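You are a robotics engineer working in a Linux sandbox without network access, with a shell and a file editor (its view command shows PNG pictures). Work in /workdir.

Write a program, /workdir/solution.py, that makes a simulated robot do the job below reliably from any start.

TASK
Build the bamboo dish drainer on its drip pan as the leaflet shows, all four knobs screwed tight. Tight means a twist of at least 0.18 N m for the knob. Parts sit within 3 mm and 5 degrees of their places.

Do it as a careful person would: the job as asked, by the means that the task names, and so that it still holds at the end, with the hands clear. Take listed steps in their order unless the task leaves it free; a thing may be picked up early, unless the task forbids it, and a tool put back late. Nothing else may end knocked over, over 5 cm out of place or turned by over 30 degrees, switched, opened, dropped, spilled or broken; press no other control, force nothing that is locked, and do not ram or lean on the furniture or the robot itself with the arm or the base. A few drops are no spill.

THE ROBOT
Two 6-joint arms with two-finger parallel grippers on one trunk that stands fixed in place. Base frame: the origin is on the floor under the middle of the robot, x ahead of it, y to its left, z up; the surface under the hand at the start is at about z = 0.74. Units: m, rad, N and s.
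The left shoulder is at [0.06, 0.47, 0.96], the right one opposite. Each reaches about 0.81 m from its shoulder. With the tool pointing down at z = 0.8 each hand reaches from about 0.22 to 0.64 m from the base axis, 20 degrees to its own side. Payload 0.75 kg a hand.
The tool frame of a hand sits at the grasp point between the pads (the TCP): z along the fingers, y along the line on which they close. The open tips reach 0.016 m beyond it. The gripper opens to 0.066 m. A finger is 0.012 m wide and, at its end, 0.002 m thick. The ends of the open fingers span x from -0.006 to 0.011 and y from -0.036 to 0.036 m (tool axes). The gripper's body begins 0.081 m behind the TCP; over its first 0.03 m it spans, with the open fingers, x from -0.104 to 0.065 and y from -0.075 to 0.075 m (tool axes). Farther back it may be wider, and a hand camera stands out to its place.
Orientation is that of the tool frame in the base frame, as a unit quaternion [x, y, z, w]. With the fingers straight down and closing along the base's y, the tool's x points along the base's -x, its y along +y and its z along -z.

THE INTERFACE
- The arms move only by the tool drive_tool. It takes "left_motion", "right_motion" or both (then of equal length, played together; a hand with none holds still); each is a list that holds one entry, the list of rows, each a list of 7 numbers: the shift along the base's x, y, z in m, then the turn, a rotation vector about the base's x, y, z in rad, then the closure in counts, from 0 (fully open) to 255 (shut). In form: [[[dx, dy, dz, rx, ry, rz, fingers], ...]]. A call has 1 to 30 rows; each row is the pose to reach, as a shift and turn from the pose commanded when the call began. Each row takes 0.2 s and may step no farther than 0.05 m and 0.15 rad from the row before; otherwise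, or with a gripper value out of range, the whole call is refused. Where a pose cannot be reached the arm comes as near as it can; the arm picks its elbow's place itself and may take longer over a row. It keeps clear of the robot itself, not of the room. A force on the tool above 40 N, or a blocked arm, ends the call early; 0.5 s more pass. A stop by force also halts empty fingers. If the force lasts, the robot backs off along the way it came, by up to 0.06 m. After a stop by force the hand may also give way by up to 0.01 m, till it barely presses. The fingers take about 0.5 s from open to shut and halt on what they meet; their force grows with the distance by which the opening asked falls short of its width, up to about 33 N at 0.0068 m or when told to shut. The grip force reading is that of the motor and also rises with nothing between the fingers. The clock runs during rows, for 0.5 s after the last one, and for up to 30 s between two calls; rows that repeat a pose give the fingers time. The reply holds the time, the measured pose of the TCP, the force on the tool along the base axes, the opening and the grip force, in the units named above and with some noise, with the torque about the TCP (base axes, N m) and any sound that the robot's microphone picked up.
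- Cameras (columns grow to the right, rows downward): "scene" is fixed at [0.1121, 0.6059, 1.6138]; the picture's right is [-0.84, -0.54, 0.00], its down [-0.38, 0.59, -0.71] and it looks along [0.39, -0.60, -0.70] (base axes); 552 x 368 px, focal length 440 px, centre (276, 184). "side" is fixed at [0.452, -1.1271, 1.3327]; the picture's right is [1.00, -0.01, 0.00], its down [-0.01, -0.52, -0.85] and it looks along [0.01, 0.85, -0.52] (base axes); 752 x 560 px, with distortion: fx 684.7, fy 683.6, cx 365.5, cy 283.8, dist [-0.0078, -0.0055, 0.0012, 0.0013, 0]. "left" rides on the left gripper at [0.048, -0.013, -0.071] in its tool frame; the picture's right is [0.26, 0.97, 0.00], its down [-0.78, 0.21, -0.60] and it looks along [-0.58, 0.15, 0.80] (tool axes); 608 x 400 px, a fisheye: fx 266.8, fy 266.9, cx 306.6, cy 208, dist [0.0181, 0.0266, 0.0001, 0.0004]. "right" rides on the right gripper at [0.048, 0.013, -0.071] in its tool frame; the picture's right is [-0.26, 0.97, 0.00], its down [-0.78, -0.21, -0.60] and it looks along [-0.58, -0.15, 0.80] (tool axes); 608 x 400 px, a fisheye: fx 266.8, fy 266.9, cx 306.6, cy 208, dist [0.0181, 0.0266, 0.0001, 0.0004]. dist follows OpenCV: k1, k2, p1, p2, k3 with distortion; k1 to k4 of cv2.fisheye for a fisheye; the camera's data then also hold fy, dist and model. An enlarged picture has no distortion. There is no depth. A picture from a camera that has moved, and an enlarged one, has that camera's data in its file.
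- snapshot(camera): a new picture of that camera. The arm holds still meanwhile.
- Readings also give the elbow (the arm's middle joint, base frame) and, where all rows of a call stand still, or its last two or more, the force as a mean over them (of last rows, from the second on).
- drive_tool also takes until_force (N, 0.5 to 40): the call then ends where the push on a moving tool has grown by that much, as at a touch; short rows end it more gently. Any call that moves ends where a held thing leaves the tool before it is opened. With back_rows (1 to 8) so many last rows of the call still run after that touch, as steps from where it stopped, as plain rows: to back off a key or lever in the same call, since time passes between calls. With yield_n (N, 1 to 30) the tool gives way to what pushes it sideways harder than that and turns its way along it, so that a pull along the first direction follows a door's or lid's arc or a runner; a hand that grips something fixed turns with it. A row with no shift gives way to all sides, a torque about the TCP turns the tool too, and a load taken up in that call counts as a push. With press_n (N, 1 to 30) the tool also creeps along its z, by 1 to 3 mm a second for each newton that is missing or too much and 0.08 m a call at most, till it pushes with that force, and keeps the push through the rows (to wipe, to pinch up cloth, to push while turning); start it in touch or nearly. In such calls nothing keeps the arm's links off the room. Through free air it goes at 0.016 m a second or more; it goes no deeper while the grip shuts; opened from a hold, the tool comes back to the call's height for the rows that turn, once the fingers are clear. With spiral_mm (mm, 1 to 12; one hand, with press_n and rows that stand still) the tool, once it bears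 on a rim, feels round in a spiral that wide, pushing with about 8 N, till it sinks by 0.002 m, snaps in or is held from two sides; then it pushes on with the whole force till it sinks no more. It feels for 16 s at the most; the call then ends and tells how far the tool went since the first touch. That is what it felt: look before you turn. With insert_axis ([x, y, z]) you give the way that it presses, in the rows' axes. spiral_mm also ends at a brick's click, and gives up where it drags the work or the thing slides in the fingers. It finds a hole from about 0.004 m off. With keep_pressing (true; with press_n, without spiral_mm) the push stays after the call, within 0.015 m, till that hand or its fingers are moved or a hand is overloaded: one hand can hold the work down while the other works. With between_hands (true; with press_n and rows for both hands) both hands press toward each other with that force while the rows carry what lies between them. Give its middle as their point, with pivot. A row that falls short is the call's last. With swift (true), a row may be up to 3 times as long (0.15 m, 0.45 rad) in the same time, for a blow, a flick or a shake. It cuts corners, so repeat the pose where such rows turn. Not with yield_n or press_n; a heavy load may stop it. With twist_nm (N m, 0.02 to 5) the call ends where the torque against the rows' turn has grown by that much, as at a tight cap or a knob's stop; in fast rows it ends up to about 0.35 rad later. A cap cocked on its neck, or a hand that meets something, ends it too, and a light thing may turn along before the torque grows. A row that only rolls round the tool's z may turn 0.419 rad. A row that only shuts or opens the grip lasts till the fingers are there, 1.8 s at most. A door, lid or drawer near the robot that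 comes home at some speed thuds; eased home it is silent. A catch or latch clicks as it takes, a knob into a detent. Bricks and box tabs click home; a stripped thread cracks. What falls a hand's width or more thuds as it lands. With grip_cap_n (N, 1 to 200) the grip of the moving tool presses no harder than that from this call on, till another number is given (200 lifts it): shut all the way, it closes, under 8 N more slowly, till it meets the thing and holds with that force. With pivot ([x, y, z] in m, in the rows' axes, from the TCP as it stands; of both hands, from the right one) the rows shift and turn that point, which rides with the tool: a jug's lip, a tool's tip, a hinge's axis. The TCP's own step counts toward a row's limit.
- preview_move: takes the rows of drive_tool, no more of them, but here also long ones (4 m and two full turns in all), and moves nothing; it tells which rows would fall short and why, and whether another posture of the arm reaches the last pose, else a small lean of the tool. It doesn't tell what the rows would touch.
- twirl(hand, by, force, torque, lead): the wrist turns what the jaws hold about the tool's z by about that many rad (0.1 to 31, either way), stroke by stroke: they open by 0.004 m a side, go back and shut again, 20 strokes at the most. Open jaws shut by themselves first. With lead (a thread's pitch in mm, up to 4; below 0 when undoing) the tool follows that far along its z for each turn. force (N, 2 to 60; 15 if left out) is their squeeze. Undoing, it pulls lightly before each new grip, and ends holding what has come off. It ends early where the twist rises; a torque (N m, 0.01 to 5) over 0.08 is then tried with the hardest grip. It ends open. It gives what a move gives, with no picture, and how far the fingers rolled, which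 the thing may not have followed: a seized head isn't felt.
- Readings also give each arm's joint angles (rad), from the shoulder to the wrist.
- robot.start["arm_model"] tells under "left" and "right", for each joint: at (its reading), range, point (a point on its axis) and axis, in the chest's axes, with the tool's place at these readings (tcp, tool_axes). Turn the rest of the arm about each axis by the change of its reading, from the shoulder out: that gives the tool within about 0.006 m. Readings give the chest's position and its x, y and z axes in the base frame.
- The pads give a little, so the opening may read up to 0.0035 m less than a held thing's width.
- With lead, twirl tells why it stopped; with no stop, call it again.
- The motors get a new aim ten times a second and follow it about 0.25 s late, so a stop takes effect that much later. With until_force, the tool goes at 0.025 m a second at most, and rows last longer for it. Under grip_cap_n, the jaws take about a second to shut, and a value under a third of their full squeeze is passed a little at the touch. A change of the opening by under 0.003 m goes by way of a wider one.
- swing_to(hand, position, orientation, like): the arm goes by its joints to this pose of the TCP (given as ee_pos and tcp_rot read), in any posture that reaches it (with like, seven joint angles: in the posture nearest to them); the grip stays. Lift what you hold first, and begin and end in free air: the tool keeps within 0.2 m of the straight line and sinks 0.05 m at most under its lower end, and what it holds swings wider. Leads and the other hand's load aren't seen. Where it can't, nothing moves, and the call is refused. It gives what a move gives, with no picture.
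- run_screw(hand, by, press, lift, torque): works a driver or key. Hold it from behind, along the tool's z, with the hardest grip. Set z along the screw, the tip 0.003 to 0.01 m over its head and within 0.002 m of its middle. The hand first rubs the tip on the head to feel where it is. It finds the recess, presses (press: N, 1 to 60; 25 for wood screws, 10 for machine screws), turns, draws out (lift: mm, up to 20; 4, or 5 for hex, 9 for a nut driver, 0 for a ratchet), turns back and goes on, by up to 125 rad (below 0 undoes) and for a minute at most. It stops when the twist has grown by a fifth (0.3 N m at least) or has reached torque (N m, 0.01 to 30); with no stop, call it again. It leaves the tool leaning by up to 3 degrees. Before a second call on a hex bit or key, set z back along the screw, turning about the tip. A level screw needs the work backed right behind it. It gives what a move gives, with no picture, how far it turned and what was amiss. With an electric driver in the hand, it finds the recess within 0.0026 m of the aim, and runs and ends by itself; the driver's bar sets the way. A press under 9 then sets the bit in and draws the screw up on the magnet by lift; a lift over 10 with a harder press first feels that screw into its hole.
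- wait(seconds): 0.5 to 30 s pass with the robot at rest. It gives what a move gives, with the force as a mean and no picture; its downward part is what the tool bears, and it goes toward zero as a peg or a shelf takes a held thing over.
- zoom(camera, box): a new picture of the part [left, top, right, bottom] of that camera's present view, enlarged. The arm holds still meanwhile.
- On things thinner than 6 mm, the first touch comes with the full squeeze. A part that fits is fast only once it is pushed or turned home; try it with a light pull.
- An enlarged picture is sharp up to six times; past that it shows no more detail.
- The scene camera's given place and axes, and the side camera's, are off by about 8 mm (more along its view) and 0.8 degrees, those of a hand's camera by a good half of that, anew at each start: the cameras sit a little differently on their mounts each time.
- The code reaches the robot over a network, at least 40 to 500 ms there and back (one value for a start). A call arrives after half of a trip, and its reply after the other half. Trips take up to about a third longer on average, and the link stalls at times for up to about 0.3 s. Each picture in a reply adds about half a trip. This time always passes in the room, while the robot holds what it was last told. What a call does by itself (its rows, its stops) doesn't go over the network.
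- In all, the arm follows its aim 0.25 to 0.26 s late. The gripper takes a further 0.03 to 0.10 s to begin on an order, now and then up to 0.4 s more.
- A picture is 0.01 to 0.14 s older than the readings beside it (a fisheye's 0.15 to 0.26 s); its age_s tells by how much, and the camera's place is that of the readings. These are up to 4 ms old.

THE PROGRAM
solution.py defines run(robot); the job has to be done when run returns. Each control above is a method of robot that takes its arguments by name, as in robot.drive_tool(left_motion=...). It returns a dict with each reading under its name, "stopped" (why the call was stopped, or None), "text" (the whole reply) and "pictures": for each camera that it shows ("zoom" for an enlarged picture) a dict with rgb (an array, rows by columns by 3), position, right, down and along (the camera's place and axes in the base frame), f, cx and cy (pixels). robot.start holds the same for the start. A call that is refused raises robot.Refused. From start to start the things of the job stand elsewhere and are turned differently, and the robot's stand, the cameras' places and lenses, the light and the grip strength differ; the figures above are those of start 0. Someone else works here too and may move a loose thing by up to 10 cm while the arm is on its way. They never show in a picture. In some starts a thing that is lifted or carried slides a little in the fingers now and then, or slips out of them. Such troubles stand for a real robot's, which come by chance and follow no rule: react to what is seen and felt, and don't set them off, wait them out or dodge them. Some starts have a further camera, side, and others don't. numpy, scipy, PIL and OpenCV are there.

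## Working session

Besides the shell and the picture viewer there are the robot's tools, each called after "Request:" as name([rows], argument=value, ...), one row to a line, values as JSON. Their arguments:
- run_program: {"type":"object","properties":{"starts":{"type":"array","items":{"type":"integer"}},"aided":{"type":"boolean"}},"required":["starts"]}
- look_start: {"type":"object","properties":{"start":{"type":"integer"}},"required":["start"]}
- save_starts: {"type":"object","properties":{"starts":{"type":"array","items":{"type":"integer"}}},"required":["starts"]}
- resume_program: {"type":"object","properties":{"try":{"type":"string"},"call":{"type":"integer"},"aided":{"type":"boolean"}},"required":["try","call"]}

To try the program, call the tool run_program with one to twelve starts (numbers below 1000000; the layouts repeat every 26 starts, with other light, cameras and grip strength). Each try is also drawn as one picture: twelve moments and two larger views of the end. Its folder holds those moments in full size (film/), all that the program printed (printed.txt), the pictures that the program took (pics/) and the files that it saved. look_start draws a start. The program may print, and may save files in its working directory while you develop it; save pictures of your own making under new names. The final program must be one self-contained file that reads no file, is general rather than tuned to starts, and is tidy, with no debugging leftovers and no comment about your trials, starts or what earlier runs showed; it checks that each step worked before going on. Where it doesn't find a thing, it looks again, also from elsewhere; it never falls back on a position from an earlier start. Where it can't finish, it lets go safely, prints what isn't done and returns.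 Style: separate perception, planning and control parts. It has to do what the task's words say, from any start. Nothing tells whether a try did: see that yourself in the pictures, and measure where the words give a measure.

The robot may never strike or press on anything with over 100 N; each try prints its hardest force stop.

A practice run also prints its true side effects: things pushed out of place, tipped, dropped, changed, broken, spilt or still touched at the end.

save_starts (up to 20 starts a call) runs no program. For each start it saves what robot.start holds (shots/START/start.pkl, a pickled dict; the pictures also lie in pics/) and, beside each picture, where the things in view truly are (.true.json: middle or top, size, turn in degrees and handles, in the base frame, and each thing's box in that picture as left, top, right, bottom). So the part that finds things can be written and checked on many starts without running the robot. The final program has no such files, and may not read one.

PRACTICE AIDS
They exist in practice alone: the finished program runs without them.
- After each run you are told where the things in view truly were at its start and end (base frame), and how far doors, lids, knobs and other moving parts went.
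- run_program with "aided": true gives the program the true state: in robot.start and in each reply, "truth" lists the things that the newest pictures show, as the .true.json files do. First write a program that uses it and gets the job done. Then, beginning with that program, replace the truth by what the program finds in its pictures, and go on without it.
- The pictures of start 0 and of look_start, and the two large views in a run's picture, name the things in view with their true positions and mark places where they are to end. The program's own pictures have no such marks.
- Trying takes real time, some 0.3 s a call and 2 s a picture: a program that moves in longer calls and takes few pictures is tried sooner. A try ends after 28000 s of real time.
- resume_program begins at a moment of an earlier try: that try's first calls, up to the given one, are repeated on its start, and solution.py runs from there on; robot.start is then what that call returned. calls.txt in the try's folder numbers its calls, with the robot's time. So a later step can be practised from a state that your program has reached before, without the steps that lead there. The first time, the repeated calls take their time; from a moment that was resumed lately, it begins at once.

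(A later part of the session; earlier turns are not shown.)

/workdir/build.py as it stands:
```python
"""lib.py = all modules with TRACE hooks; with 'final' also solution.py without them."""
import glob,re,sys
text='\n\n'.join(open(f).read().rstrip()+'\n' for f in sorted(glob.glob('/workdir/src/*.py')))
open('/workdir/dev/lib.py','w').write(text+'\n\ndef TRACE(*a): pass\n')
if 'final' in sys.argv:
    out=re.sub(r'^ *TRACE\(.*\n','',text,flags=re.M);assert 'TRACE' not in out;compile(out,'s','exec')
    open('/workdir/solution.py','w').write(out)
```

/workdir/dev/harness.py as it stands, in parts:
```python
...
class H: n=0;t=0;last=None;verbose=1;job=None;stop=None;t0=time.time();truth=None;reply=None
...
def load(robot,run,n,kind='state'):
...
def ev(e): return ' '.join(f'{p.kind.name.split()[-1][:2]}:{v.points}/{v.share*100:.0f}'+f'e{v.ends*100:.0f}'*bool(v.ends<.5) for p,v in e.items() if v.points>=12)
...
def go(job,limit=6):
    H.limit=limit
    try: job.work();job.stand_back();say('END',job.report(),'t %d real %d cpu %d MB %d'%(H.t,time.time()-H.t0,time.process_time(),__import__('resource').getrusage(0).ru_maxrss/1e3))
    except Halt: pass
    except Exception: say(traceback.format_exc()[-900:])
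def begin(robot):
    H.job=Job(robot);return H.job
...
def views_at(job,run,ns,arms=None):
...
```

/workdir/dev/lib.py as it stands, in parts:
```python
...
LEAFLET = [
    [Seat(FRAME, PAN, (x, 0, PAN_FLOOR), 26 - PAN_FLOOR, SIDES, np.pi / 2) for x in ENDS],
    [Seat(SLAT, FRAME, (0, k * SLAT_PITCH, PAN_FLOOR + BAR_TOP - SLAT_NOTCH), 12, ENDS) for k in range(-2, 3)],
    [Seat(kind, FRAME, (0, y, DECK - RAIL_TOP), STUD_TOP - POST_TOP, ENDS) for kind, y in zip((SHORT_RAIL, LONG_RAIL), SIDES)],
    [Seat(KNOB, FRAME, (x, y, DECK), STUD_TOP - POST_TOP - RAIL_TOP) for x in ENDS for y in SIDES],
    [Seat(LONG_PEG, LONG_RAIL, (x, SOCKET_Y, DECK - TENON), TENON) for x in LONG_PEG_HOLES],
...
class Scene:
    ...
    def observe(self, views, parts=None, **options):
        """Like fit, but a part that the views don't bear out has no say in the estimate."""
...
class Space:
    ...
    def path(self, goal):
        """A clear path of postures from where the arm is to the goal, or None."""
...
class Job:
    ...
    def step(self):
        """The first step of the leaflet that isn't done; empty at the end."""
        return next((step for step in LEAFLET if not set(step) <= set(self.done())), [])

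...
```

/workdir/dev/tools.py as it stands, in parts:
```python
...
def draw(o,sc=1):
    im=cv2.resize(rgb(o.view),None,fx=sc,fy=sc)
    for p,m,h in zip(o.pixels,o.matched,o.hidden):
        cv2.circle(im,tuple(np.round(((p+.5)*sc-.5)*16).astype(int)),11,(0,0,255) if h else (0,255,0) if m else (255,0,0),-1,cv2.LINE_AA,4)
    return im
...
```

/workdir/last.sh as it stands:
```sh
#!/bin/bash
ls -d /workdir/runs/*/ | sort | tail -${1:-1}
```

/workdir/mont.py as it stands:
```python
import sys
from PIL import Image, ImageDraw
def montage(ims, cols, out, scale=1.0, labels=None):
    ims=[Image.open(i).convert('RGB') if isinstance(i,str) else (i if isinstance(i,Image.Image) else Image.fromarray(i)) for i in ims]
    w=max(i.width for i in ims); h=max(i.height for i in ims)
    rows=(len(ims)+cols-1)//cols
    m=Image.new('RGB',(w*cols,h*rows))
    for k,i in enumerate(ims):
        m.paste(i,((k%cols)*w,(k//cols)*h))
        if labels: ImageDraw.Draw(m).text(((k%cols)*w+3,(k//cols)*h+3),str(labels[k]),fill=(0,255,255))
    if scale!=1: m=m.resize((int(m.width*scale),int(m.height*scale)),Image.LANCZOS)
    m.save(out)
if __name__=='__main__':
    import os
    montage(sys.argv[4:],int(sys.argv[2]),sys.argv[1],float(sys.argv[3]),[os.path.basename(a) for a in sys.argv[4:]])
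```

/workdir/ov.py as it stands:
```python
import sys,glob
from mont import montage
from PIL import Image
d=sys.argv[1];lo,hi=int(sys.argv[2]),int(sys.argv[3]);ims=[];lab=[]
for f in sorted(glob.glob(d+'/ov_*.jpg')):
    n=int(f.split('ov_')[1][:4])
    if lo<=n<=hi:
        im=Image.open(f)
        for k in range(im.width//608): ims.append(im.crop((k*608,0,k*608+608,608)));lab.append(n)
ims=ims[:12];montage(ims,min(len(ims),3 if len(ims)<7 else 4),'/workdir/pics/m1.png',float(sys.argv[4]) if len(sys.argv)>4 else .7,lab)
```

```bash
cd /workdir && cat src/b_kit.py; cat src/g_control.py
```

```text
# ======================================================================================
# The kit. A part's frame lies under its middle, x along its length, z up as built.
# ======================================================================================

SOCKET_X, SOCKET_Y = 115.0, 85.0
ENDS, SIDES = (-SOCKET_X, SOCKET_X), (-SOCKET_Y, SOCKET_Y)
PAN_FLOOR = 3.7
POST_TOP, STUD_TOP, BAR_TOP = 88.0, 113.0, 45.0
SLAT_PITCH, SLAT_NOTCH = 30.0, 4.0
RAIL_TOP, TENON, THREAD = 14.0, 13.0, 6.0
LONG_PEG_HOLES = (-78.0, -26.0, 26.0, 78.0)
SHORT_PEG_HOLES = (-65.0, 0.0, 65.0)


class Kind:
    """A kind of part: its solids, and the rolls about its x axis in which it can lie."""

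    def __init__(self, name, solids, rolls=(0,), is_round=False):
        self.name, self.solids, self.is_round = name, solids, is_round
        self.material = solids[0].material
        self.corners = np.vstack([solid.corners for solid in solids])
        self.low, self.high = self.corners.min(0), self.corners.max(0)
        self.middle = (self.low + self.high) / 2
        self.bounds = np.array(box(*zip(self.low, self.high)))
        self.cloud = cloud(solids, 0.008)
        points = self.low + (self.high - self.low) * scattered(3000)
        self.samples = points[np.any([solid.contains(points) for solid in solids], 0)][:48]
        self.spins = turn(Z, np.linspace(0, 2 * np.pi, 16 if is_round else 2, endpoint=False))
        self.rests = []
        for roll in rolls:
            rolled = turn(X, np.radians(roll)) @ shift(-solids[0].middle)
            self.rests.append(shift(-Z * transform(rolled, self.corners)[:, 2].min()) @ rolled)


def pan_solids():
    """The floor, four walls and four sockets."""
    tray = np.array(rounded_rectangle(129, 99, 2, 0) + rounded_rectangle(140, 110, 13.8, 13.2))
    shapes = [box((-127, 127), (-97, 97), (0, PAN_FLOOR))]
    shapes += [tray[tray[:, axis] * side > 0] for axis in (0, 1) for side in (-1, 1)]
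    shapes += [lathe([(15, 3), (15, 24.5), (13.5, 26)], x, y) for x in ENDS for y in SIDES]
    return [Solid(corners, "steel") for corners in shapes]


def frame_solids():
    solids = [Solid(box((-76, 76), (-6, 6), (32.8, BAR_TOP)), "bamboo")]
    for x in SIDES:
        solids.append(Solid(lathe([(9, 0), (10, 1), (10, POST_TOP)], x), "bamboo"))
        solids.append(Solid(lathe([(2.75, POST_TOP), (2.75, STUD_TOP - 1), (1.8, STUD_TOP)], x, sides=12), "bamboo"))
    for k in range(-3, 3):
        low, high = max(k * SLAT_PITCH + 6.6, -76), min((k + 1) * SLAT_PITCH - 6.6, 76)
        tooth = box((low, high), (-6, 6), (BAR_TOP, 51.8)) + box((low + 1.5, high - 1.5), (-5, 5), (53.3,))
        solids.append(Solid(tooth, "bamboo"))
    return solids


def slat_solids():
    spans = ((-133, -121.6), (-108.4, 108.4), (121.6, 133))
    return [Solid(box((-133, 133), (-6, 6), (SLAT_NOTCH, 15.3)) + box((-132.3, 132.3), (-5.3, 5.3), (16,)), "bamboo")] + [
        Solid(box((low, high), (-6, 6), (1.5, SLAT_NOTCH)) + box((low + 1.5, high - 1.5), (-5, 5), (0,)), "bamboo")
        for low, high in spans]


def rail_solids(peg_holes):
    holes = [(x, 4.0) for x in peg_holes] + [(-SOCKET_X, 3.4), (SOCKET_X, 3.4)]
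    return [Solid(box((-133, 133), (-11, 11), (0, RAIL_TOP)), "rail")] + [
        Solid(lathe([(r, z - 0.02), (r, z + 0.02)], x, sides=16), "hole") for x, r in holes for z in (0, RAIL_TOP)]


def peg_solids(height):
    return [Solid(lathe([(6.5, TENON), (6.5, height - 12), (3, height)]), "bamboo"),
            Solid(lathe([(3, 0), (3.9, 1), (3.9, TENON)], sides=16), "bamboo")]


PAN = Kind("drip pan", pan_solids())
BLOCK = Kind("peg block", [Solid(box((-85, 85), (-40, 40), (0, 20)), "block")])
FRAME = Kind("end frame", frame_solids(), (90,))
SLAT = Kind("slat", slat_solids(), (0, 90, 180))
LONG_RAIL = Kind("four-peg rail", rail_solids(LONG_PEG_HOLES), (0, 90))
SHORT_RAIL = Kind("three-peg rail", rail_solids(SHORT_PEG_HOLES), (0, 90))
KNOB = Kind("knob", [Solid(lathe([(13.9, 0), (13.9, 12), (11.8, 15)]), "knob")], (0, 90, 180), is_round=True)
LONG_PEG = Kind("long peg", peg_solids(113), (90,), is_round=True)
SHORT_PEG = Kind("short peg", peg_solids(78), (90,), is_round=True)
RAILS, PEGS = (LONG_RAIL, SHORT_RAIL), (LONG_PEG, SHORT_PEG)

LOOSE_KINDS = [PAN, BLOCK, LONG_RAIL, SHORT_RAIL] + 2 * [FRAME] + 5 * [SLAT] + 4 * [KNOB]
PEGS_IN_BLOCK = ([(LONG_PEG, shift(np.array([x, 21, 7]) * MM)) for x in (-63, -21, 21, 63)]
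                 + [(SHORT_PEG, shift(np.array([x, -21, 7]) * MM)) for x in (-42, 0, 42)])


class Seat:
    """A part's place on the pan. Its key points meet the bearing parts when it is still entry above that place."""

    def __init__(self, kind, bearer, place, entry, keys=(0,), yaw=0.0):
        self.kind, self.bearer, self.entry = kind, bearer, entry * MM
        self.local = shift(np.array(place) * MM) @ turn(Z, yaw)
        self.keys = np.outer(keys, X) * MM

    def nearest(self, local):
        """Of the poses that a part can have in this seat, the one most like this pose on the pan."""
        return max(self.local @ self.kind.spins, key=lambda ideal: np.trace(inverse(ideal) @ local))


# The pan is the same both ways round. Its y axis, and so the side of the long pegs, is taken to point this way.
FAR_SIDE = np.array([1, -0.3, 0])
DECK = PAN_FLOOR + POST_TOP + RAIL_TOP
LEAFLET = [
    [Seat(FRAME, PAN, (x, 0, PAN_FLOOR), 26 - PAN_FLOOR, SIDES, np.pi / 2) for x in ENDS],
    [Seat(SLAT, FRAME, (0, k * SLAT_PITCH, PAN_FLOOR + BAR_TOP - SLAT_NOTCH), 12, ENDS) for k in range(-2, 3)],
    [Seat(kind, FRAME, (0, y, DECK - RAIL_TOP), STUD_TOP - POST_TOP, ENDS) for kind, y in zip((SHORT_RAIL, LONG_RAIL), SIDES)],
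    [Seat(KNOB, FRAME, (x, y, DECK), STUD_TOP - POST_TOP - RAIL_TOP) for x in ENDS for y in SIDES],
    [Seat(LONG_PEG, LONG_RAIL, (x, SOCKET_Y, DECK - TENON), TENON) for x in LONG_PEG_HOLES],
    [Seat(SHORT_PEG, SHORT_RAIL, (x, -SOCKET_Y, DECK - TENON), TENON) for x in SHORT_PEG_HOLES],
]
# ======================================================================================
# Control
# ======================================================================================

FULL_SQUEEZE = 200


class Setback(Exception):
    """A step went wrong in a way that a new look and a new attempt may mend."""


class Arm:
    """Moves one arm to true poses, allowing for its sag and for the friction in its joints.

    A joint stays put until its aim is LAG beyond where it would come to rest without friction.
    """

    COMPLIANCE = np.array([10, 2.45, 2.4, 13, 8, 45]) * 1e-3
    LAG = np.array([2.5, 11, 6, 3, 3, 2]) * 1e-3
    MASSES = ((1, UPPER_ARM / 2, 0.8), (2, FOREARM * Z / 2, 0.73), (6, np.array([-0.015, 0, -0.11]), 0.8))

    def __init__(self, rig, linkage):
        self.rig, self.linkage, self.name = rig, linkage, linkage.name
        self.slack = np.zeros(6)
        self.closure, self.twist = 0, 0.0

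    def take_readings(self, reply):
        tool = pose(Rotation.from_quat(reply[self.name + "_tcp_rot"]).as_matrix(), reply[self.name + "_ee_pos"])
        joints = self.linkage.read_joints(tool)
        self.slack = np.clip(self.slack + self.linkage.joints - joints, -self.LAG, self.LAG)
        self.linkage.joints, self.linkage.gap = joints, reply[self.name + "_finger_gap"]
        self.twist = -tool[:3, 2] @ reply[self.name + "_torque"]

    def sag(self, joints):
        frames = self.linkage.frames(joints)
        torques = np.zeros(6)
        for link, centre, mass in self.MASSES:
            moments = np.cross(transform(frames[link], centre) - frames[:6, :3, 3], -9.81 * mass * Z)
            torques += (moments * Linkage.axes(frames)).sum(1) * (np.arange(6) <= link)
        return self.COMPLIANCE * torques

    def aim(self):
        """The joint angles that the motors are aiming at, as far as the readings tell."""
        return self.linkage.joints - self.sag(self.linkage.joints) + self.slack

    def drive(self, aims, pace):
        """Sends the motors' aim through these joint angles, in rows as long as the pace allows."""
        def span(a, b):
            step = difference(a, b)
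            return max(length(step[:3]) / 0.045, length(step[3:]) / 0.14)

        aim, before = self.aim(), self.linkage.joints
        corners = [self.linkage.read_pose(joints) for joints in (aim, *aims)]
        marks = np.cumsum([0] + [span(a, b) + 1e-6 for a, b in itertools.pairwise(corners)])
        places = np.interp(np.linspace(0, marks[-1], int(marks[-1] / pace) + 2), marks, np.arange(len(marks)))
        tools = [displaced(corners[int(k)], k % 1 * difference(corners[int(k) + 1], corners[int(k)]))
                 for k in places[:-1]] + 2 * [corners[-1]]
        for first in range(0, len(tools) - 1, 30):
            rows = tools[first + 1:first + 31]
            stopped = self.send([difference(tool, tools[first]) for tool in rows])["stopped"]
            TRACE("short", span(rows[-1], self.linkage.read_pose(self.aim())))
            if stopped or span(rows[-1], self.linkage.read_pose(self.aim())) > 1.2:
                self.slack = np.zeros(6)
                raise Setback(f"the {self.name} arm was stopped: {stopped or 'it fell short of its aim'}")
        moved = self.linkage.joints - before
        way = np.sign(aims[-1] - (aim, *aims)[-2])
        return way, moved, aims[-1] + self.sag(self.linkage.joints) - self.linkage.joints

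    def steer(self, aims, pace):
        way, moved, slack = self.drive(aims, pace)
        sliding = (len(aims) > 1) | (moved * way > 0.004)
        self.slack = np.where(sliding, way * self.LAG, np.clip(slack, -self.LAG, self.LAG))

    def send(self, steps, closures=None, **options):
        rows = [[*map(float, step), closure] for step, closure in zip(steps, closures or itertools.repeat(self.closure))]
        return self.rig.call("drive_tool", **{self.name + "_motion": [rows]}, **options)

    def follow(self, path, pace=1.0):
        """Moves the joints along a path of postures."""
        aims, slack = [], self.slack
        for before, joints in itertools.pairwise([self.linkage.joints, *path]):
            slack = np.clip(slack + 6 * (joints - before), -self.LAG, self.LAG)
            aims.append(joints - self.sag(joints) + slack)
        self.drive(aims, pace)
        self.slack = slack
        TRACE("follow", self, path[-1])

    def glide(self, goal, pace=0.5):
        """Moves the tool in a straight line."""
        start = self.linkage.pose()
        step = difference(goal, start)
        count = int(length(step[:3]) / 0.015 + length(step[3:]) / 0.1) + 1
        self.follow([self.linkage.solve(displaced(start, step * (k + 1) / count)) for k in range(count)], pace)

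    def drag(self, tools):
        """Pulls something over the table through these poses. The arm trails, so the aim leads and at last gives way again."""
        self.follow(self.linkage.solve(tools), 0.25)
        excess = np.zeros(3)
        for pulls_left in (3, 2, 1, 0):
            behind = (tools[-1] - self.linkage.pose())[:3, 3] * (1, 1, 0)
            excess += behind
            TRACE("note", "behind", behind[:2] / MM, self.twist, self.linkage.gap)
            if length(behind) < 0.003 or length(excess) > 0.05 or not pulls_left:
                break
            self.shift_aim(behind)
        self.shift_aim(-excess)

    def nudge(self, wanted, point, pace=0.25):
        """Moves a point that rides on the tool by a small way. The aim is only shifted, since it turns in coarse steps."""
        linkage = self.linkage
        jacobian = linkage.jacobian(linkage.joints)
        to_joints = np.linalg.inv(jacobian)[:, :3]
        to_point = adjoint(shift(linkage.pose()[:3, 3] - point))[:3] @ jacobian
        step = np.zeros(3)
        for _ in range(40):
            slack = self.slack + to_joints @ step
            step += 0.6 * (wanted - to_point @ (slack - np.clip(slack, -self.LAG, self.LAG)))
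        self.steer([linkage.read_joints(shift(step) @ linkage.read_pose(self.aim()))], pace)

    def settle(self, goal, tolerance=0.001):
        """Brings the tool to rest at a pose nearby. What the nudges fall short by adds up to a push, so that is bounded."""
        excess = np.zeros(3)
        for _ in range(5):
            error = difference(goal, self.linkage.pose())
            TRACE("settle", self, error)
            if length(error[3:]) > 0.03:
                self.glide(goal)
            elif length(error[:3] * (1, 1, 0.7)) > tolerance:
                self.nudge(error[:3], goal[:3, 3])
            else:
                return
            excess += (goal - self.linkage.pose())[:3, 3]
            if length(excess) > 0.018:
                self.shift_aim(-excess)
                raise Setback(f"the {self.name} hand is held up")

    def shift_aim(self, way):
        self.send(np.linspace(0, np.r_[way, 0, 0, 0], 4)[1:])

    def roll(self, angle):
        """Rolls the tool gently by a small angle, and returns the twist against it."""
        axis = self.linkage.read_pose(self.aim())[:3, 2]
        self.send(np.linspace(0, np.r_[0, 0, 0, angle * axis], 3)[1:])
        return self.twist

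    def set_gap(self, gap):
        """The fingers take this gap during the next move."""
        self.closure = int(np.clip(255 * (1 - gap / 0.0655), 0, 255))

    def easing(self):
        """The shift of the aim that takes the slack out of the joints, so that a jolt won't move the tool."""
        step = -self.linkage.jacobian(self.linkage.joints)[:3] @ self.slack
        self.slack = np.zeros(6)
        return step

    def grip(self, gap, squeeze=FULL_SQUEEZE):
        step, before = np.r_[self.easing(), 0, 0, 0], self.closure
        self.set_gap(gap)
        self.send([step, step], [before, self.closure], grip_cap_n=squeeze)

    def stroke(self, gap, angle, rise=0.0, stride=0.4, squeeze=FULL_SQUEEZE, **options):
        """Sets the fingers, lifts the aim and rolls the tool, as far as one call goes; tells whether the twist ended the roll."""
        axis, before, step = self.linkage.read_pose(self.aim())[:3, 2], self.closure, self.easing()
        rolls = np.linspace(0, angle, int(np.ceil(abs(angle) / stride)) + 1)[:28]
        self.set_gap(gap)
        reply = self.send(2 * [np.r_[step, 0, 0, 0]] + [np.r_[step + rise * Z, roll * axis] for roll in rolls],
                          [before] + [self.closure] * (len(rolls) + 1), grip_cap_n=squeeze, **options)
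        lifting = np.linalg.inv(self.linkage.jacobian(self.linkage.joints))[:, 2]
        self.slack = np.clip(lifting * rise * (not reply["stopped"]), -self.LAG, self.LAG)
        if reply["stopped"] and "torque" not in reply["stopped"]:
            raise Setback(f"the {self.name} arm was stopped: {reply['stopped']}")
        return bool(reply["stopped"])


class Rig:
    """The robot: its two arms and their cameras."""

    PICTURE_AGE = 0.26

    def __init__(self, robot):
        self.robot, self.has_moved = robot, False
        start = robot.start
        self.arms = [Arm(self, Linkage(name, np.add(start["chest position"], start["arm_model"][name]["point"][1])))
                     for name in ("right", "left")]
        for arm in self.arms:
            arm.take_readings(start)
            arm.slack = np.zeros(6)

    def other(self, arm):
        return self.arms[arm is self.arms[0]]

    def call(self, control, **arguments):
        try:
            reply = getattr(self.robot, control)(**arguments)
        except self.robot.Refused as refusal:
            raise Setback(f"the robot refused a move: {refusal}") from refusal
        self.has_moved = control != "zoom"
        if self.has_moved:
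            for arm in self.arms:
                arm.take_readings(reply)
        TRACE("call", control, arguments, reply)
        return reply

    def picture(self, arm, window):
        """A picture is older than its readings, so it is put off until the arms have been at rest that long."""
        time.sleep(self.PICTURE_AGE * self.has_moved)
        reply = self.call("zoom", camera=arm.name, box=[int(edge) for edge in window])
        return View(reply["pictures"]["zoom"], arm.linkage, self.other(arm).linkage)
```

```bash
cd /workdir && cat dev/harness.py dev/script_plain.py; cat sum.sh lg.sh; ls runs/041_start222 | head; df -h . | tail -1
```

```text
"""Dev harness: tracing, overlay pictures, state pickles for resume_program."""
from tools import *
import traceback
class H: n=0;t=0;last=None;verbose=1;job=None;stop=None;t0=time.time();truth=None;reply=None
SKIP=('left_','right_','chest','time','left joints','right joints','truth','stops so far')
PATCH=dict(immovable=[],slide=None,subject=None,setback=None,free_slides=0,fumbles=0,inspected_for=LEAFLET[0],flaws=[],most_done=0,idle_moves=0)
class Halt(BaseException): pass
def xy(F): return 'lost' if F is None else '(%.2f,%.2f,%d)'%(F[0,3],F[1,3],np.degrees(heading(F)))
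def gd(h): T=h.tool;return h.linkage.name[0].upper()+'%d/%d'%(abs(T[0,3]+.012*T[0,2])*1e3,np.degrees(np.arccos(min(1,-T[2,2]))).round())
def fmt(x):
    if isinstance(x,np.ndarray): return '['+' '.join('%.1f'%v for v in x.ravel())+']'
    return '%.4g'%x if isinstance(x,float) else str(x)
def say(*a): print(f'[{H.n}]',*map(fmt,a),flush=True,file=open('log.txt','a') if '/runs/' in os.getcwd() else sys.stdout)
def trace(tag,*a):
    if tag=='call':
        H.n+=1;c,k,r=a
        if 'time' in r: H.t=r['time'];H.reply=r
        H.truth=r.get('truth');print(H.n,c,H.t,'%.2f %.2f'%(time.time()-H.t0,time.process_time()),file=open('times.txt','a'))
        if c!='zoom' and '/runs/' in os.getcwd():
            s='left' if 'left_motion' in k else 'right';rows=k[s+'_motion'][0];print(H.n,s[0],len(rows),fmt(np.array(rows[-1][:6])*1e3),rows[-1][6],fmt(np.array(r[s+'_ee_pos'])*1e3),r[s+'_force'],r[s+'_torque'],r[s+'_finger_gap'],file=open('moves.txt','a'))
        ex=[l for l in r['text'].split('\n') if not l.startswith(SKIP)] if c!='zoom' else []
        if ex or r['stopped']: say('CALL',c,r['stopped'],ex)
    elif tag=='prelook':
        if '/runs/' in os.getcwd(): P(open(f'look_{H.n}.pkl','wb')).dump((H.job,H.n,a))
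    elif tag=='fit': H.last=a[0]
    elif tag=='look': overlay();say('   look',ev(a[0]))
    elif tag=='views':
        if '/runs/' in os.getcwd(): P(open(f'views_{H.n}.pkl','wb')).dump((H.job,H.n,a))
    elif tag=='side': say('    side',a[0],a[0].pose()[2,:3],'%d/%.0f'%(a[1].points,a[1].share*100));H.k=getattr(H,'k',0)+1;overlay('abcd'[H.k%4-1])
    elif tag=='hunt':
        if a[2].share>.45 or H.verbose>1: say('    hunt',a[0],'%.2f %d/%.0f'%(a[1],a[2].points,a[2].share*100),a[0].middle()*1e3,int(np.degrees(heading(a[0].pose()))),a[0].pose()[2,:3])
    elif tag=='before': H.before=a[0].local
    elif tag=='sighted': p=a[0].part;say('   sighted: in hand',difference(inverse(p.local),inverse(H.before))*1e3,'doubt %.2f'%(a[1]*1e3),'off',a[0].offsets()*1e3)
    elif tag=='recapture': say('    recapture',a[0],'%d/%.0f'%(a[2].points,a[2].share*100)) if not a[1].any() or a[2].share>.7 else 0
    elif tag=='alone': say('alone',len(a[0]),float(np.mean(a[0])))
    elif tag=='calibrated': say('calibrated',float(np.mean([e.share for e in a[0].values()])))
    elif tag=='lead' and H.n>34: say('    lead',a[0],float(a[1]),a[2]*1e3,[round(float(x),2) for x in a[3]])
    elif tag=='short': say('    SHORT',float(a[0])) if a[0]>.5 else 0
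    elif tag=='note': say('  ',*a)
    elif tag=='save': save(*a)
    elif tag=='setback':
        say('SETBACK',a[0]);H.limit-=1
        if H.limit<=0: H.stop=lambda *a:True
    elif tag=='op' and a[0]=='screw': say('OP',a[0],a[1],xy(a[1].pose()),a[2].name,'t %d real %d cpu %d'%(H.t,time.time()-H.t0,time.process_time()))
    elif tag=='op':
        x=a[2];say('OP',a[0],a[1],xy(a[1].pose()),gd(x) if a[0]=='pick' else (gd(x.hold),xy(x.sweep[-1])) if a[0]=='slide' else (x.frame is not None and xy(x.frame),x.goal is not None and int(x.goal),x.taker and gd(x.taker)),'t %d real %d cpu %d'%(H.t,time.time()-H.t0,time.process_time()))
    elif tag=='settle' and H.verbose>1: say('    settle',a[1]*1e3)
    elif tag=='follow' and H.verbose>2: say('    follow err',(a[1]-a[0].linkage.joints)*1e3)
lib.TRACE=trace
def overlay(name=''):
    if H.last: montage([draw(o) for o in H.last[:4]],len(H.last[:4]),f'ov_{H.n:04d}{name}.jpg')
CONST={**{k.name:k for k in LOOSE_KINDS+list(PEGS)},**{f'st{i}':s for i,s in enumerate(LEAFLET)},**{f'seat{i}_{j}':x for i,s in enumerate(LEAFLET) for j,x in enumerate(s)}}
class P(pickle.Pickler):
    def persistent_id(s,o): return 'robot' if o is H.job.hands.rig.robot else next((k for k,v in CONST.items() if v is o),None)
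def save(name,extra=None):
    P(open(f'state_{H.n}.pkl','wb')).dump((H.job,H.n,extra));say('SAVED',name)
    if H.stop and H.stop(name,extra): raise Halt()
def load(robot,run,n,kind='state'):
    class U(pickle.Unpickler):
        def persistent_load(s,k): return robot if k=='robot' else CONST[k]
    H.job,H.n,extra=U(open(f'/workdir/runs/{run}/{kind}_{n}.pkl','rb')).load()
    for p in H.job.scene.parts: p.__dict__={**Part(p.kind).__dict__,**p.__dict__}
    for k,v in PATCH.items(): H.job.__dict__.setdefault(k,v)
    H.job.hands.rig.has_moved=True
    if robot:
        for a in H.job.hands.arms: a.take_readings(robot.start)
    return H.job,extra
def ev(e): return ' '.join(f'{p.kind.name.split()[-1][:2]}:{v.points}/{v.share*100:.0f}'+f'e{v.ends*100:.0f}'*bool(v.ends<.5) for p,v in e.items() if v.points>=12)
def mm(v): return (np.array(v)*1e3).round(1)
def go(job,limit=6):
    H.limit=limit
    try: job.work();job.stand_back();say('END',job.report(),'t %d real %d cpu %d MB %d'%(H.t,time.time()-H.t0,time.process_time(),__import__('resource').getrusage(0).ru_maxrss/1e3))
    except Halt: pass
    except Exception: say(traceback.format_exc()[-900:])
def begin(robot):
    H.job=Job(robot);return H.job
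def start_no(): return int(os.getcwd().split('start')[-1])
def inject(job,p,seed=0,most=99):
    """drops the load in some carrying moves"""
    rng=np.random.default_rng(seed);follow=Arm.follow;H.drops=0;seen=set()
    def f(arm,path,pace=1.0):
        part=job.hands.held(arm)
        if part and pace==1.0 and part not in seen and H.drops<most and rng.random()<p:
            seen.add(part);H.drops+=1;follow(arm,path[:1+int(rng.random()**2*len(path))]);say('INJECTED drop',part,part.middle()*1e3);arm.grip(.05);raise Setback('dropped')
        follow(arm,path,pace)
    Arm.follow=f
def views_at(job,run,ns,arms=None):
    V=[];d=f'/workdir/runs/{run}/'
    zs=[int(l.split()[0]) for l in open(d+'calls.txt') if 'zoom' in l];fs=sorted(glob.glob(d+'pics/*_zoom.png'),key=lambda f:int(os.path.basename(f).split('_')[0]))
    for arm,n in zip(arms or job.hands.arms,ns):
        f=fs[zs.index(n)-len(zs)][:-3]
        p=json.load(open(f+'json'));p['rgb']=np.array(Image.open(f+'png').convert('RGB'))
        v=View(p,arm.linkage,job.scene.other(arm.linkage));v.balance(job.hands.table_rgb[arm]);V.append(v)
    return V
import sys; sys.path.insert(0,'/workdir/dev')
from harness import *
def run(robot):
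    go(begin(robot),9)
#!/bin/bash
for d in $(/workdir/last.sh ${1:-1}); do echo "== $d"; python3 - $d <<'P'
import sys,re
o=''
for l in open(sys.argv[1]+'log.txt'):
    w=l.split()
    if ' OP pick' in l: o+=' %s%s:%s'%(w[0],w[3][:4],w[-7])
    elif ' OP screw' in l: o+='@'+w[0]
    elif ' OP slide' in l: o+=' %sSLIDE%s'%(w[0],''.join(w[6:8]))
    elif ' OP leg' in l: o+=':'+w[-7][1:-2] if 'None)' not in w[-7] else '>' if 'False' in l else ''
    elif 'SAVED lined' in l: o+='.'
    elif 'pan off' in l: o+=' '+l[l.index('off'):l.index('turned')]
    elif 'CALL' in l and 'torque grew' not in l and "None ['stops so" not in l: o+=' {'+l.strip()[:130]+'}'
    elif re.search('SETBACK|END|INJECTED|Error|File ',l): o+='\n   '+l.strip()[:150]+' |'
print(o)
P
done
#!/bin/bash
# lg.sh RUN lo hi [exclude]
awk -F'[][]' -v a=$2 -v b=$3 '$2>=a && $2<=b' /workdir/runs/$1/log.txt | grep -vE "SAVED${4:+|$4}" | cut -c1-${W:-170}
calls.txt
film
film.png
log.txt
look_1000.pkl
look_1004.pkl
look_101.pkl
look_1014.pkl
look_1018.pkl
look_1022.pkl
/dev/vda        252G   22G   60G  27% /
```

```bash
cd /workdir && python3 build.py && cat > solution.py <<'E'
import sys; sys.path.insert(0,'/workdir/dev')
from harness import *
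def run(robot):
    job=begin(robot)
    H.stop=lambda n,e: n=='step' and job.home_yaw is not None and job.step() is LEAFLET[2] or H.n>520
    go(job,12)
E
```

```text
(no output)
```

Request:
run_program(starts=[273,278], aided=true)

```text
start 273: the program ran to its end; ended at 783 s after 388 calls; force stops 0; side effects: none; picture: runs/043_start273/film.png
truly, at the start (base frame, m): drip pan middle [0.532, -0.15, 0.753], turned -95.0 degrees; end frame middle [0.546, -0.396, 0.75], turned -90.0 degrees; end frame middle [0.601, -0.571, 0.75], turned -79.0 degrees; slat middle [0.506, 0.026, 0.748], turned 1.0 degrees; slat middle [0.519, 0.063, 0.748], turned -2.0 degrees; slat middle [0.461, 0.112, 0.748], turned -1.0 degrees; slat middle [0.52, 0.153, 0.748], turned -2.0 degrees; slat middle [0.509, 0.212, 0.748], turned -3.0 degrees; four-peg rail middle [0.542, 0.355, 0.747], turned 50.0 degrees; long peg middle [0.348, -0.404, 0.803], turned -94.0 degrees; long peg middle [0.345, -0.446, 0.803], turned -94.0 degrees; long peg middle [0.343, -0.488, 0.803], turned -94.0 degrees; long peg middle [0.34, -0.53, 0.803], turned -94.0 degrees; three-peg rail middle [0.362, -0.132, 0.747], turned -90.0 degrees; short peg middle [0.305, -0.423, 0.786], turned -94.0 degrees; short peg middle [0.302, -0.464, 0.786], turned -94.0 degrees
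truly, at the end (base frame, m): drip pan middle [0.386, -0.078, 0.753], turned -81.0 degrees; end frame middle [0.405, -0.192, 0.8], turned 99.0 degrees; end frame middle [0.368, 0.035, 0.8], turned 99.0 degrees; slat middle [0.386, -0.079, 0.793], turned -81.0 degrees; slat middle [0.356, -0.084, 0.793], turned -81.0 degrees; slat middle [0.327, -0.088, 0.793], turned -81.0 degrees; slat middle [0.416, -0.075, 0.793], turned -81.0 degrees; slat middle [0.446, -0.07, 0.793], turned -81.0 degrees; four-peg rail middle [0.542, 0.355, 0.747], turned 50.0 degrees; long peg middle [0.348, -0.404, 0.803], turned -94.0 degrees; long peg middle [0.345, -0.446, 0.803], turned -94.0 degrees; long peg middle [0.343, -0.488, 0.803], turned -94.0 degrees; long peg middle [0.34, -0.53, 0.803], turned -94.0 degrees; three-peg rail middle [0.516, -0.476, 0.747], turned 180.0 degrees; short peg middle [0.305, -0.423, 0.786], turned -94.0 degrees; short peg middle [0.302, -0.464, 0.786], turned -94.0 degrees

start 278: the program ran to its end; ended at 802 s after 470 calls; force stops 0; side effects: none; picture: runs/043_start278/film.png
truly, at the start (base frame, m): drip pan middle [0.546, -0.16, 0.753], turned -90.0 degrees; end frame middle [0.584, -0.399, 0.75], turned -90.0 degrees; end frame middle [0.59, -0.568, 0.75], turned -79.0 degrees; slat middle [0.621, 0.029, 0.748], turned -4.0 degrees; slat middle [0.579, 0.072, 0.748], turned -1.0 degrees; slat middle [0.595, 0.114, 0.748], turned 4.0 degrees; slat middle [0.559, 0.163, 0.748], turned 1.0 degrees; slat middle [0.559, 0.211, 0.748], turned -6.0 degrees; four-peg rail middle [0.69, 0.317, 0.747], turned -7.0 degrees; long peg middle [0.441, -0.427, 0.803], turned -98.0 degrees; long peg middle [0.436,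 -0.468, 0.803], turned -98.0 degrees; long peg middle [0.43, -0.51, 0.803], turned -98.0 degrees; long peg middle [0.425, -0.552, 0.803], turned -98.0 degrees; three-peg rail middle [0.408, -0.15, 0.747], turned -90.0 degrees; short peg middle [0.397, -0.442, 0.786], turned -98.0 degrees; short peg middle [0.391, -0.484, 0.786], turned -98.0 degrees
truly, at the end (base frame, m): drip pan middle [0.422, 0.015, 0.753], turned -93.0 degrees; end frame middle [0.427, 0.13, 0.8], turned 87.0 degrees; end frame middle [0.416, -0.1, 0.8], turned 87.0 degrees; slat middle [0.392, 0.016, 0.793], turned 87.0 degrees; slat middle [0.452, 0.013, 0.793], turned -93.0 degrees; slat middle [0.362, 0.018, 0.793], turned -93.0 degrees; slat middle [0.421, 0.015, 0.793], turned -93.0 degrees; slat middle [0.482, 0.012, 0.793], turned -92.0 degrees; four-peg rail middle [0.69, 0.317, 0.747], turned -7.0 degrees; long peg middle [0.441, -0.427, 0.803], turned -98.0 degrees; long peg middle [0.436, -0.468, 0.803], turned -98.0 degrees; long peg middle [0.43, -0.51, 0.803], turned -98.0 degrees; long peg middle [0.425, -0.552, 0.803], turned -98.0 degrees; three-peg rail middle [0.472, -0.667, 0.747], turned -32.0 degrees; short peg middle [0.397, -0.442, 0.786], turned -98.0 degrees; short peg middle [0.391, -0.484, 0.786], turned -98.0 degrees
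```

```bash
cd /workdir && python3 build.py final; ./sum.sh 2
```

```text
== /workdir/runs/043_start273/
 [34]knob:R2/0 [49]knob:L0/0 [63]knob:R0/0 [77]slat:L2/12 [91]thre:R2/0 [105]slat:L2/12 [119]slat:L2/24 [137]SLIDE('R72/12','(0.38,-0.08,-79)') off [-1.2 -3.1 0.0 -0.1 -0.1 -17.4]  [151]end:R85/45. [179]end:R85/45
   [182] SETBACK the end frame is not where it was | [187]end:R16/90> [203]end:R85/52. [234]slat:L2/12. [264]slat:L2/12. [295]slat:L2/24. [324]slat:L32/12. [356]slat:L32/12.
== /workdir/runs/043_start278/
 [34]knob:R2/0 [48]knob:R0/0
   [66] SETBACK the end frame is not where it was | [72]thre:R2/0 [93]slat:L2/24 [108]slat:L32/24 [123]slat:L62/36 [137]SLIDE('R112/20','(0.42,-0.02,-86)') off [-8.1 5.9 0.0 -0.0 -0.0 4.0]  [155]slat:L2/12 [168]SLIDE('L137/0','(0.42,0.01,-92)') off [0.3 -2.0 -0.0 0.1 -0.1 3.6]  [184]end:R85/45. [219]end:R12/90> [234]end:R85/45. [270]slat:L2/0... [321]slat:L2/12. [352]slat:L2/12. [383]slat:L2/24. [413]slat:L27/12> [429]slat:L2/12..
```

```bash
cd /workdir && diff solution.py dev/solution_042.py && echo "solution.py = tested build" && ./lg.sh 043_start278 270 320 "look" | cut -c1-190; ./lg.sh 043_start278 429 470 "look" | cut -c1-190
```

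```text
solution.py = tested build
[270]    inspected [0.8 0.5]
[270] OP pick slat (0.49,0.35,-43) L2/0 t 508 real 458 cpu 68
[275]    closed 0.0112 0.012
[276] OP leg slat (0.49,0.35,-43) ('(0.36,0.02,87)', 0, None) t 518 real 464 cpu 69
[280]    sighted: in hand [-2.2 2.0 3.2 -53.8 -10.2 6.0] doubt 2.43 off [-0.5 0.8 60.4 2.1 0.6 58.8]
[284]     recapture slat 175/71
[284]     recapture slat 170/72
[284]     recapture slat 171/70
[284]     recapture slat 171/71
[284]     recapture slat 174/70
[284]     recapture slat 173/71
[284]     recapture slat 170/71
[284]     recapture slat 169/71
[284]     recapture slat 181/73
[284]     recapture slat 170/71
[284]     recapture slat 173/71
[284]     recapture slat 172/72
[284]     recapture slat 161/83
[284]     recapture slat 165/81
[284]     recapture slat 152/86
[284]     recapture slat 145/89
[284]    sighted: in hand [31.7 0.8 -3.4 -54.5 3.6 8.6] doubt 0.52 off [-2.0 -30.7 24.5 -1.7 -30.7 26.2]
[286]    lowered to 16.5 [0.3 -0.1 15.2 -0.0 -0.1 16.1]
[287]    lowered to 9 [-0.6 1.0 9.1 -0.7 1.0 7.9]
[288]    lowered to 3.5 [-0.0 0.6 9.2 -0.4 0.6 7.2]
[289]    lowered to -2 [1.8 -0.1 1.3 0.1 0.0 -0.4]
[292]    sighted: in hand [-3.1 0.0 -0.5 -0.4 61.8 -6.3] doubt 1.71 off [2.9 2.9 -5.4 -0.7 2.7 7.0]
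[296]     recapture slat 162/94
[296]    sighted: in hand [-13.0 0.1 -0.4 -4.3 -3.6 -1.2] doubt 0.45 off [2.1 10.2 26.3 1.2 10.2 25.3]
[298]    lowered to 16.5 [0.4 -0.4 17.4 0.8 -0.5 16.3]
[299]    lowered to 16 [0.6 -1.1 17.4 1.3 -1.2 15.9]
[300]    lowered to 15.5 [-0.4 -0.4 16.3 0.3 -0.4 15.5]
[301]    lowered to 9 [0.1 -0.9 12.7 1.0 -1.0 8.7]
[302]    lowered to 3.5 [0.1 -2.3 11.5 1.4 -2.5 5.7]
[305]     recapture slat 166/97
[305]    sighted: in hand [-11.8 0.1 0.8 0.1 42.3 -3.1] doubt 1.19 off [2.5 11.2 5.2 4.7 11.1 9.4]
[306]     SHORT 0.5442
[309]    sighted: in hand [-0.5 -0.4 -0.8 -1.0 -9.8 0.5] doubt 0.58 off [-4.9 3.3 20.8 -5.2 3.3 22.3]
[311]    lowered to 16.5 [1.5 -0.3 18.9 0.9 -0.2 17.0]
[312]    lowered to 16 [0.5 -0.2 17.4 -0.1 -0.2 15.1]
[313]    lowered to 9 [-0.5 1.1 10.3 -1.0 1.1 6.8]
[314]    lowered to 3.5 [-0.3 0.9 3.2 -0.5 0.9 1.6]
[315]    lowered to -2 [0.5 0.2 0.7 -0.2 0.3 -0.2]
[317]    sighted: in hand [0.1 -0.1 0.5 1.7 5.0 -1.7] doubt 1.65 off [0.1 0.4 -0.3 -0.5 0.4 -0.2]
[429] OP pick slat (0.52,0.23,-156) L2/12 t 746 real 690 cpu 80
[437]    closed 0.0112 0.012
[438] OP leg slat (0.52,0.23,-156) ('(0.48,0.01,87)', 0, None) t 759 real 698 cpu 81
[443]    sighted: in hand [-1.8 1.0 -0.1 -1.5 -2.1 0.6] doubt 0.84 off [0.2 -0.2 67.5 0.7 -0.3 65.3]
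[447]    sighted: in hand [-0.3 -0.6 -0.3 37.5 -2.2 3.1] doubt 0.35 off [-0.0 2.4 18.1 -0.6 2.5 19.0]
[449]    lowered to 16.5 [-1.0 0.8 9.7 -1.8 0.9 10.5]
[450]    lowered to 16 [0.4 -0.3 19.1 0.3 -0.3 18.9]
[451]    lowered to 9 [-0.6 0.8 4.8 -0.9 0.8 4.6]
[452]    lowered to 3.5 [1.5 -0.9 11.1 0.7 -0.8 10.1]
[454]    sighted: in hand [1.1 0.0 0.8 -5.3 11.9 1.0] doubt 2.95 off [1.3 -1.4 9.0 0.9 -1.4 10.6]
[458]    sighted: in hand [-0.5 0.1 -0.7 -9.3 -6.0 -0.6] doubt 0.34 off [0.0 1.2 19.8 -0.1 1.2 18.1]
[460]    lowered to 16.5 [0.9 -0.6 18.0 0.3 -0.5 18.5]
[461]    lowered to 16 [0.8 -0.4 16.2 -0.2 -0.3 16.7]
[462]    lowered to 9 [-0.1 0.5 7.1 -1.6 0.6 7.9]
[463]    lowered to 3.5 [-0.2 0.6 3.1 -0.5 0.7 3.3]
[464]    lowered to -2 [0.8 -0.1 0.7 -0.3 -0.1 -0.7]
[466]    sighted: in hand [-0.6 -0.3 -0.8 -3.9 -8.1 16.5] doubt 0.62 off [-1.7 0.6 2.3 1.2 0.4 -0.8]
[470]    seated slat [-1.3 -0.0 1.3 -1.0 -0.0 0.4] [65.7 1.0]
```

```bash
cd /workdir && ./lg.sh 043_start278 276 305 "recapture|lowered" | cut -c1-190; python3 ov.py runs/043_start278 280 296 .62
```

```text
[276] OP leg slat (0.49,0.35,-43) ('(0.36,0.02,87)', 0, None) t 518 real 464 cpu 69
[280]    look pa:122/70 fr:207/96 fr:84/94 sl:20/100 sl:19/100 sl:209/92 sl:12/100 kn:27/100 kn:14/100
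[280]    sighted: in hand [-2.2 2.0 3.2 -53.8 -10.2 6.0] doubt 2.43 off [-0.5 0.8 60.4 2.1 0.6 58.8]
[284]    look pa:94/45 fr:77/82 fr:108/89 sl:157/91e45 sl:17/52 kn:23/81
[284]    sighted: in hand [31.7 0.8 -3.4 -54.5 3.6 8.6] doubt 0.52 off [-2.0 -30.7 24.5 -1.7 -30.7 26.2]
[292]    look pa:49/61 fr:49/75 fr:76/96 sl:183/90 sl:17/37e31 kn:12/74
[292]    sighted: in hand [-3.1 0.0 -0.5 -0.4 61.8 -6.3] doubt 1.71 off [2.9 2.9 -5.4 -0.7 2.7 7.0]
[296]    look pa:143/53 fr:134/89 fr:47/86 sl:162/93
[296]    sighted: in hand [-13.0 0.1 -0.4 -4.3 -3.6 -1.2] doubt 0.45 off [2.1 10.2 26.3 1.2 10.2 25.3]
[305]    look pa:142/70 fr:141/95 sl:166/97
[305]    sighted: in hand [-11.8 0.1 0.8 0.1 42.3 -3.1] doubt 1.19 off [2.5 11.2 5.2 4.7 11.1 9.4]
```

View /workdir/pics/m1.png

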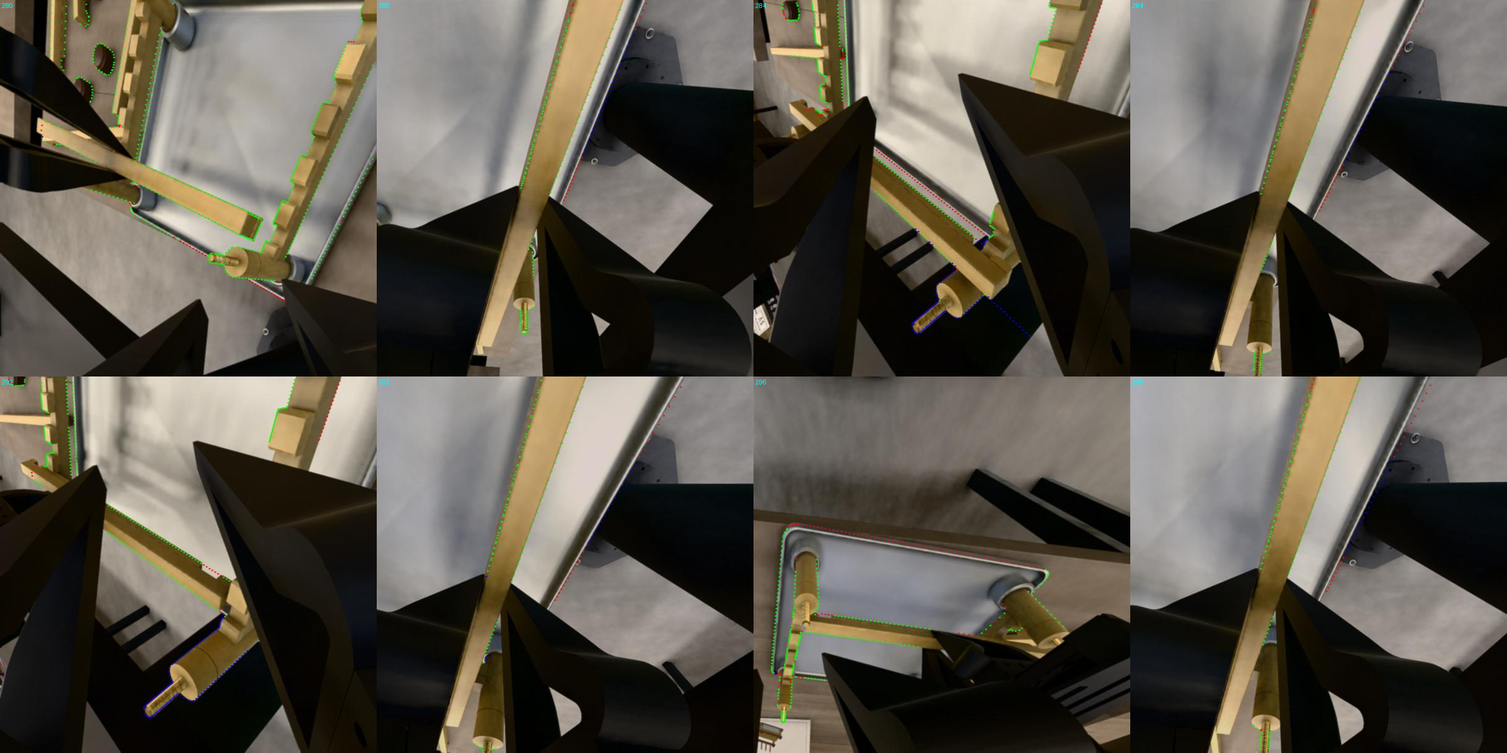

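```bash
cd /workdir && python3 - <<'E'
import glob,re
tot=0
for f in sorted(glob.glob('runs/0[34]*/log.txt')):
    if int(f.split('/')[1][:3])<37: continue
    seq=[];name=''
    def flush():
        global tot
        tot+=bool(seq) and name in('slat','four-peg','three-peg')
        if name in('slat','four-peg','three-peg') and any(abs(x)>7 for n,x in seq): print(f.split('/')[1],name,' '.join('%s:%.0f'%s for s in seq))
    for l in open(f):
        if ' OP ' in l:
            flush();seq=[];name=l.split()[3]
        m=re.match(r'\[(\d+)\] +sighted: in hand \[(\S+)',l)
        if m: seq.append((m[1],float(m[2])))
    flush()
print(tot)
E
ls runs/0[34]*/look_*.pkl | cut -d/ -f2 | cut -c1-3 | uniq -c; ls dev/*.py -t | head -12; cat dev/r5.py | head -40
```

```text
041_start181 slat 237:45 241:0 245:-44 257:0
043_start278 slat 280:-2 284:32 292:-3 296:-13 305:-12 309:-0 317:0
96
    671 030
   1520 031
   1290 033
   2261 041
    135 043
dev/lib.py
dev/solution_042.py
dev/k4.py
dev/k3.py
dev/k2.py
dev/k1.py
dev/tw.py
dev/mock.py
dev/o1.py
dev/drift.py
dev/solution_036.py
dev/harness.py
import sys; sys.path.insert(0,'/workdir/dev')
from harness import *
import re,collections
D=collections.defaultdict(list)
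for run in ('029_start3','029_start8','029_start12','029_start19'):
    for n in re.findall(r'\[(\d+)\] SAVED lined',open(f'/workdir/runs/{run}/log.txt').read())[:16]:
        n=int(n);job,f=load(None,run,n);s=job.scene
        s.observe(views_at(job,run,(n-1,n)))
        for o in H.last:
            r,w=o.residuals(6*o.noise());r=r*o.depth/o.view.focal*1e3
            for p,g in o.groups:
                if p.seat and p.kind is FRAME:
                    for i in g[w[g]>.2]:
                        q,nn=o.rows[i,:3]*1e3,o.rows[i,3:6];dz=transform(p.pose(),q*MM*(1,0,0))[2]-TABLE-PAN_FLOOR*MM
                        post=abs(q[0])>76.1 or (abs(q[0])>74 and q[2]>53)
                        key=('post' if post else 'bar', round(q[2],1) if abs(nn[2])>.25 else ('side',int(q[2]>88.1)), int(np.sign(nn[2])) if abs(nn[2])>.25 else 0)
                        D[key].append((r[i],nn[2],dz*1e3))
for k,v in D.items():
    v=np.array(v)
    if len(v)>80: print(k,len(v),'resid %.2f nz %.2f dz %.2f'%tuple(np.median(v,0)))
```

```bash
cd /workdir/dev && cat > u1.py <<'E'
import sys; sys.path.insert(0,'/workdir/dev')
from harness import *
ims=[]
for run,n in (('043_start278',284),('041_start181',237)):
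    job,(arms,doubtful)=load(None,run,n,'look');s=job.scene
    V=views_at(job,run,(n-1,n),arms)
    e=s.observe(V);print(ev(e))
    ims+=[draw(o) for o in H.last]
montage(ims,2,'/workdir/pics/m1.png',1.2)
E
python3 u1.py
```

```text
pa:94/45 fr:78/71 fr:107/94 sl:161/84e25 sl:17/45e43 kn:23/81
pa:114/68 bl:13/100 ra:16/100 fr:115/98 fr:72/74 sl:220/69e6 sl:16/95
```

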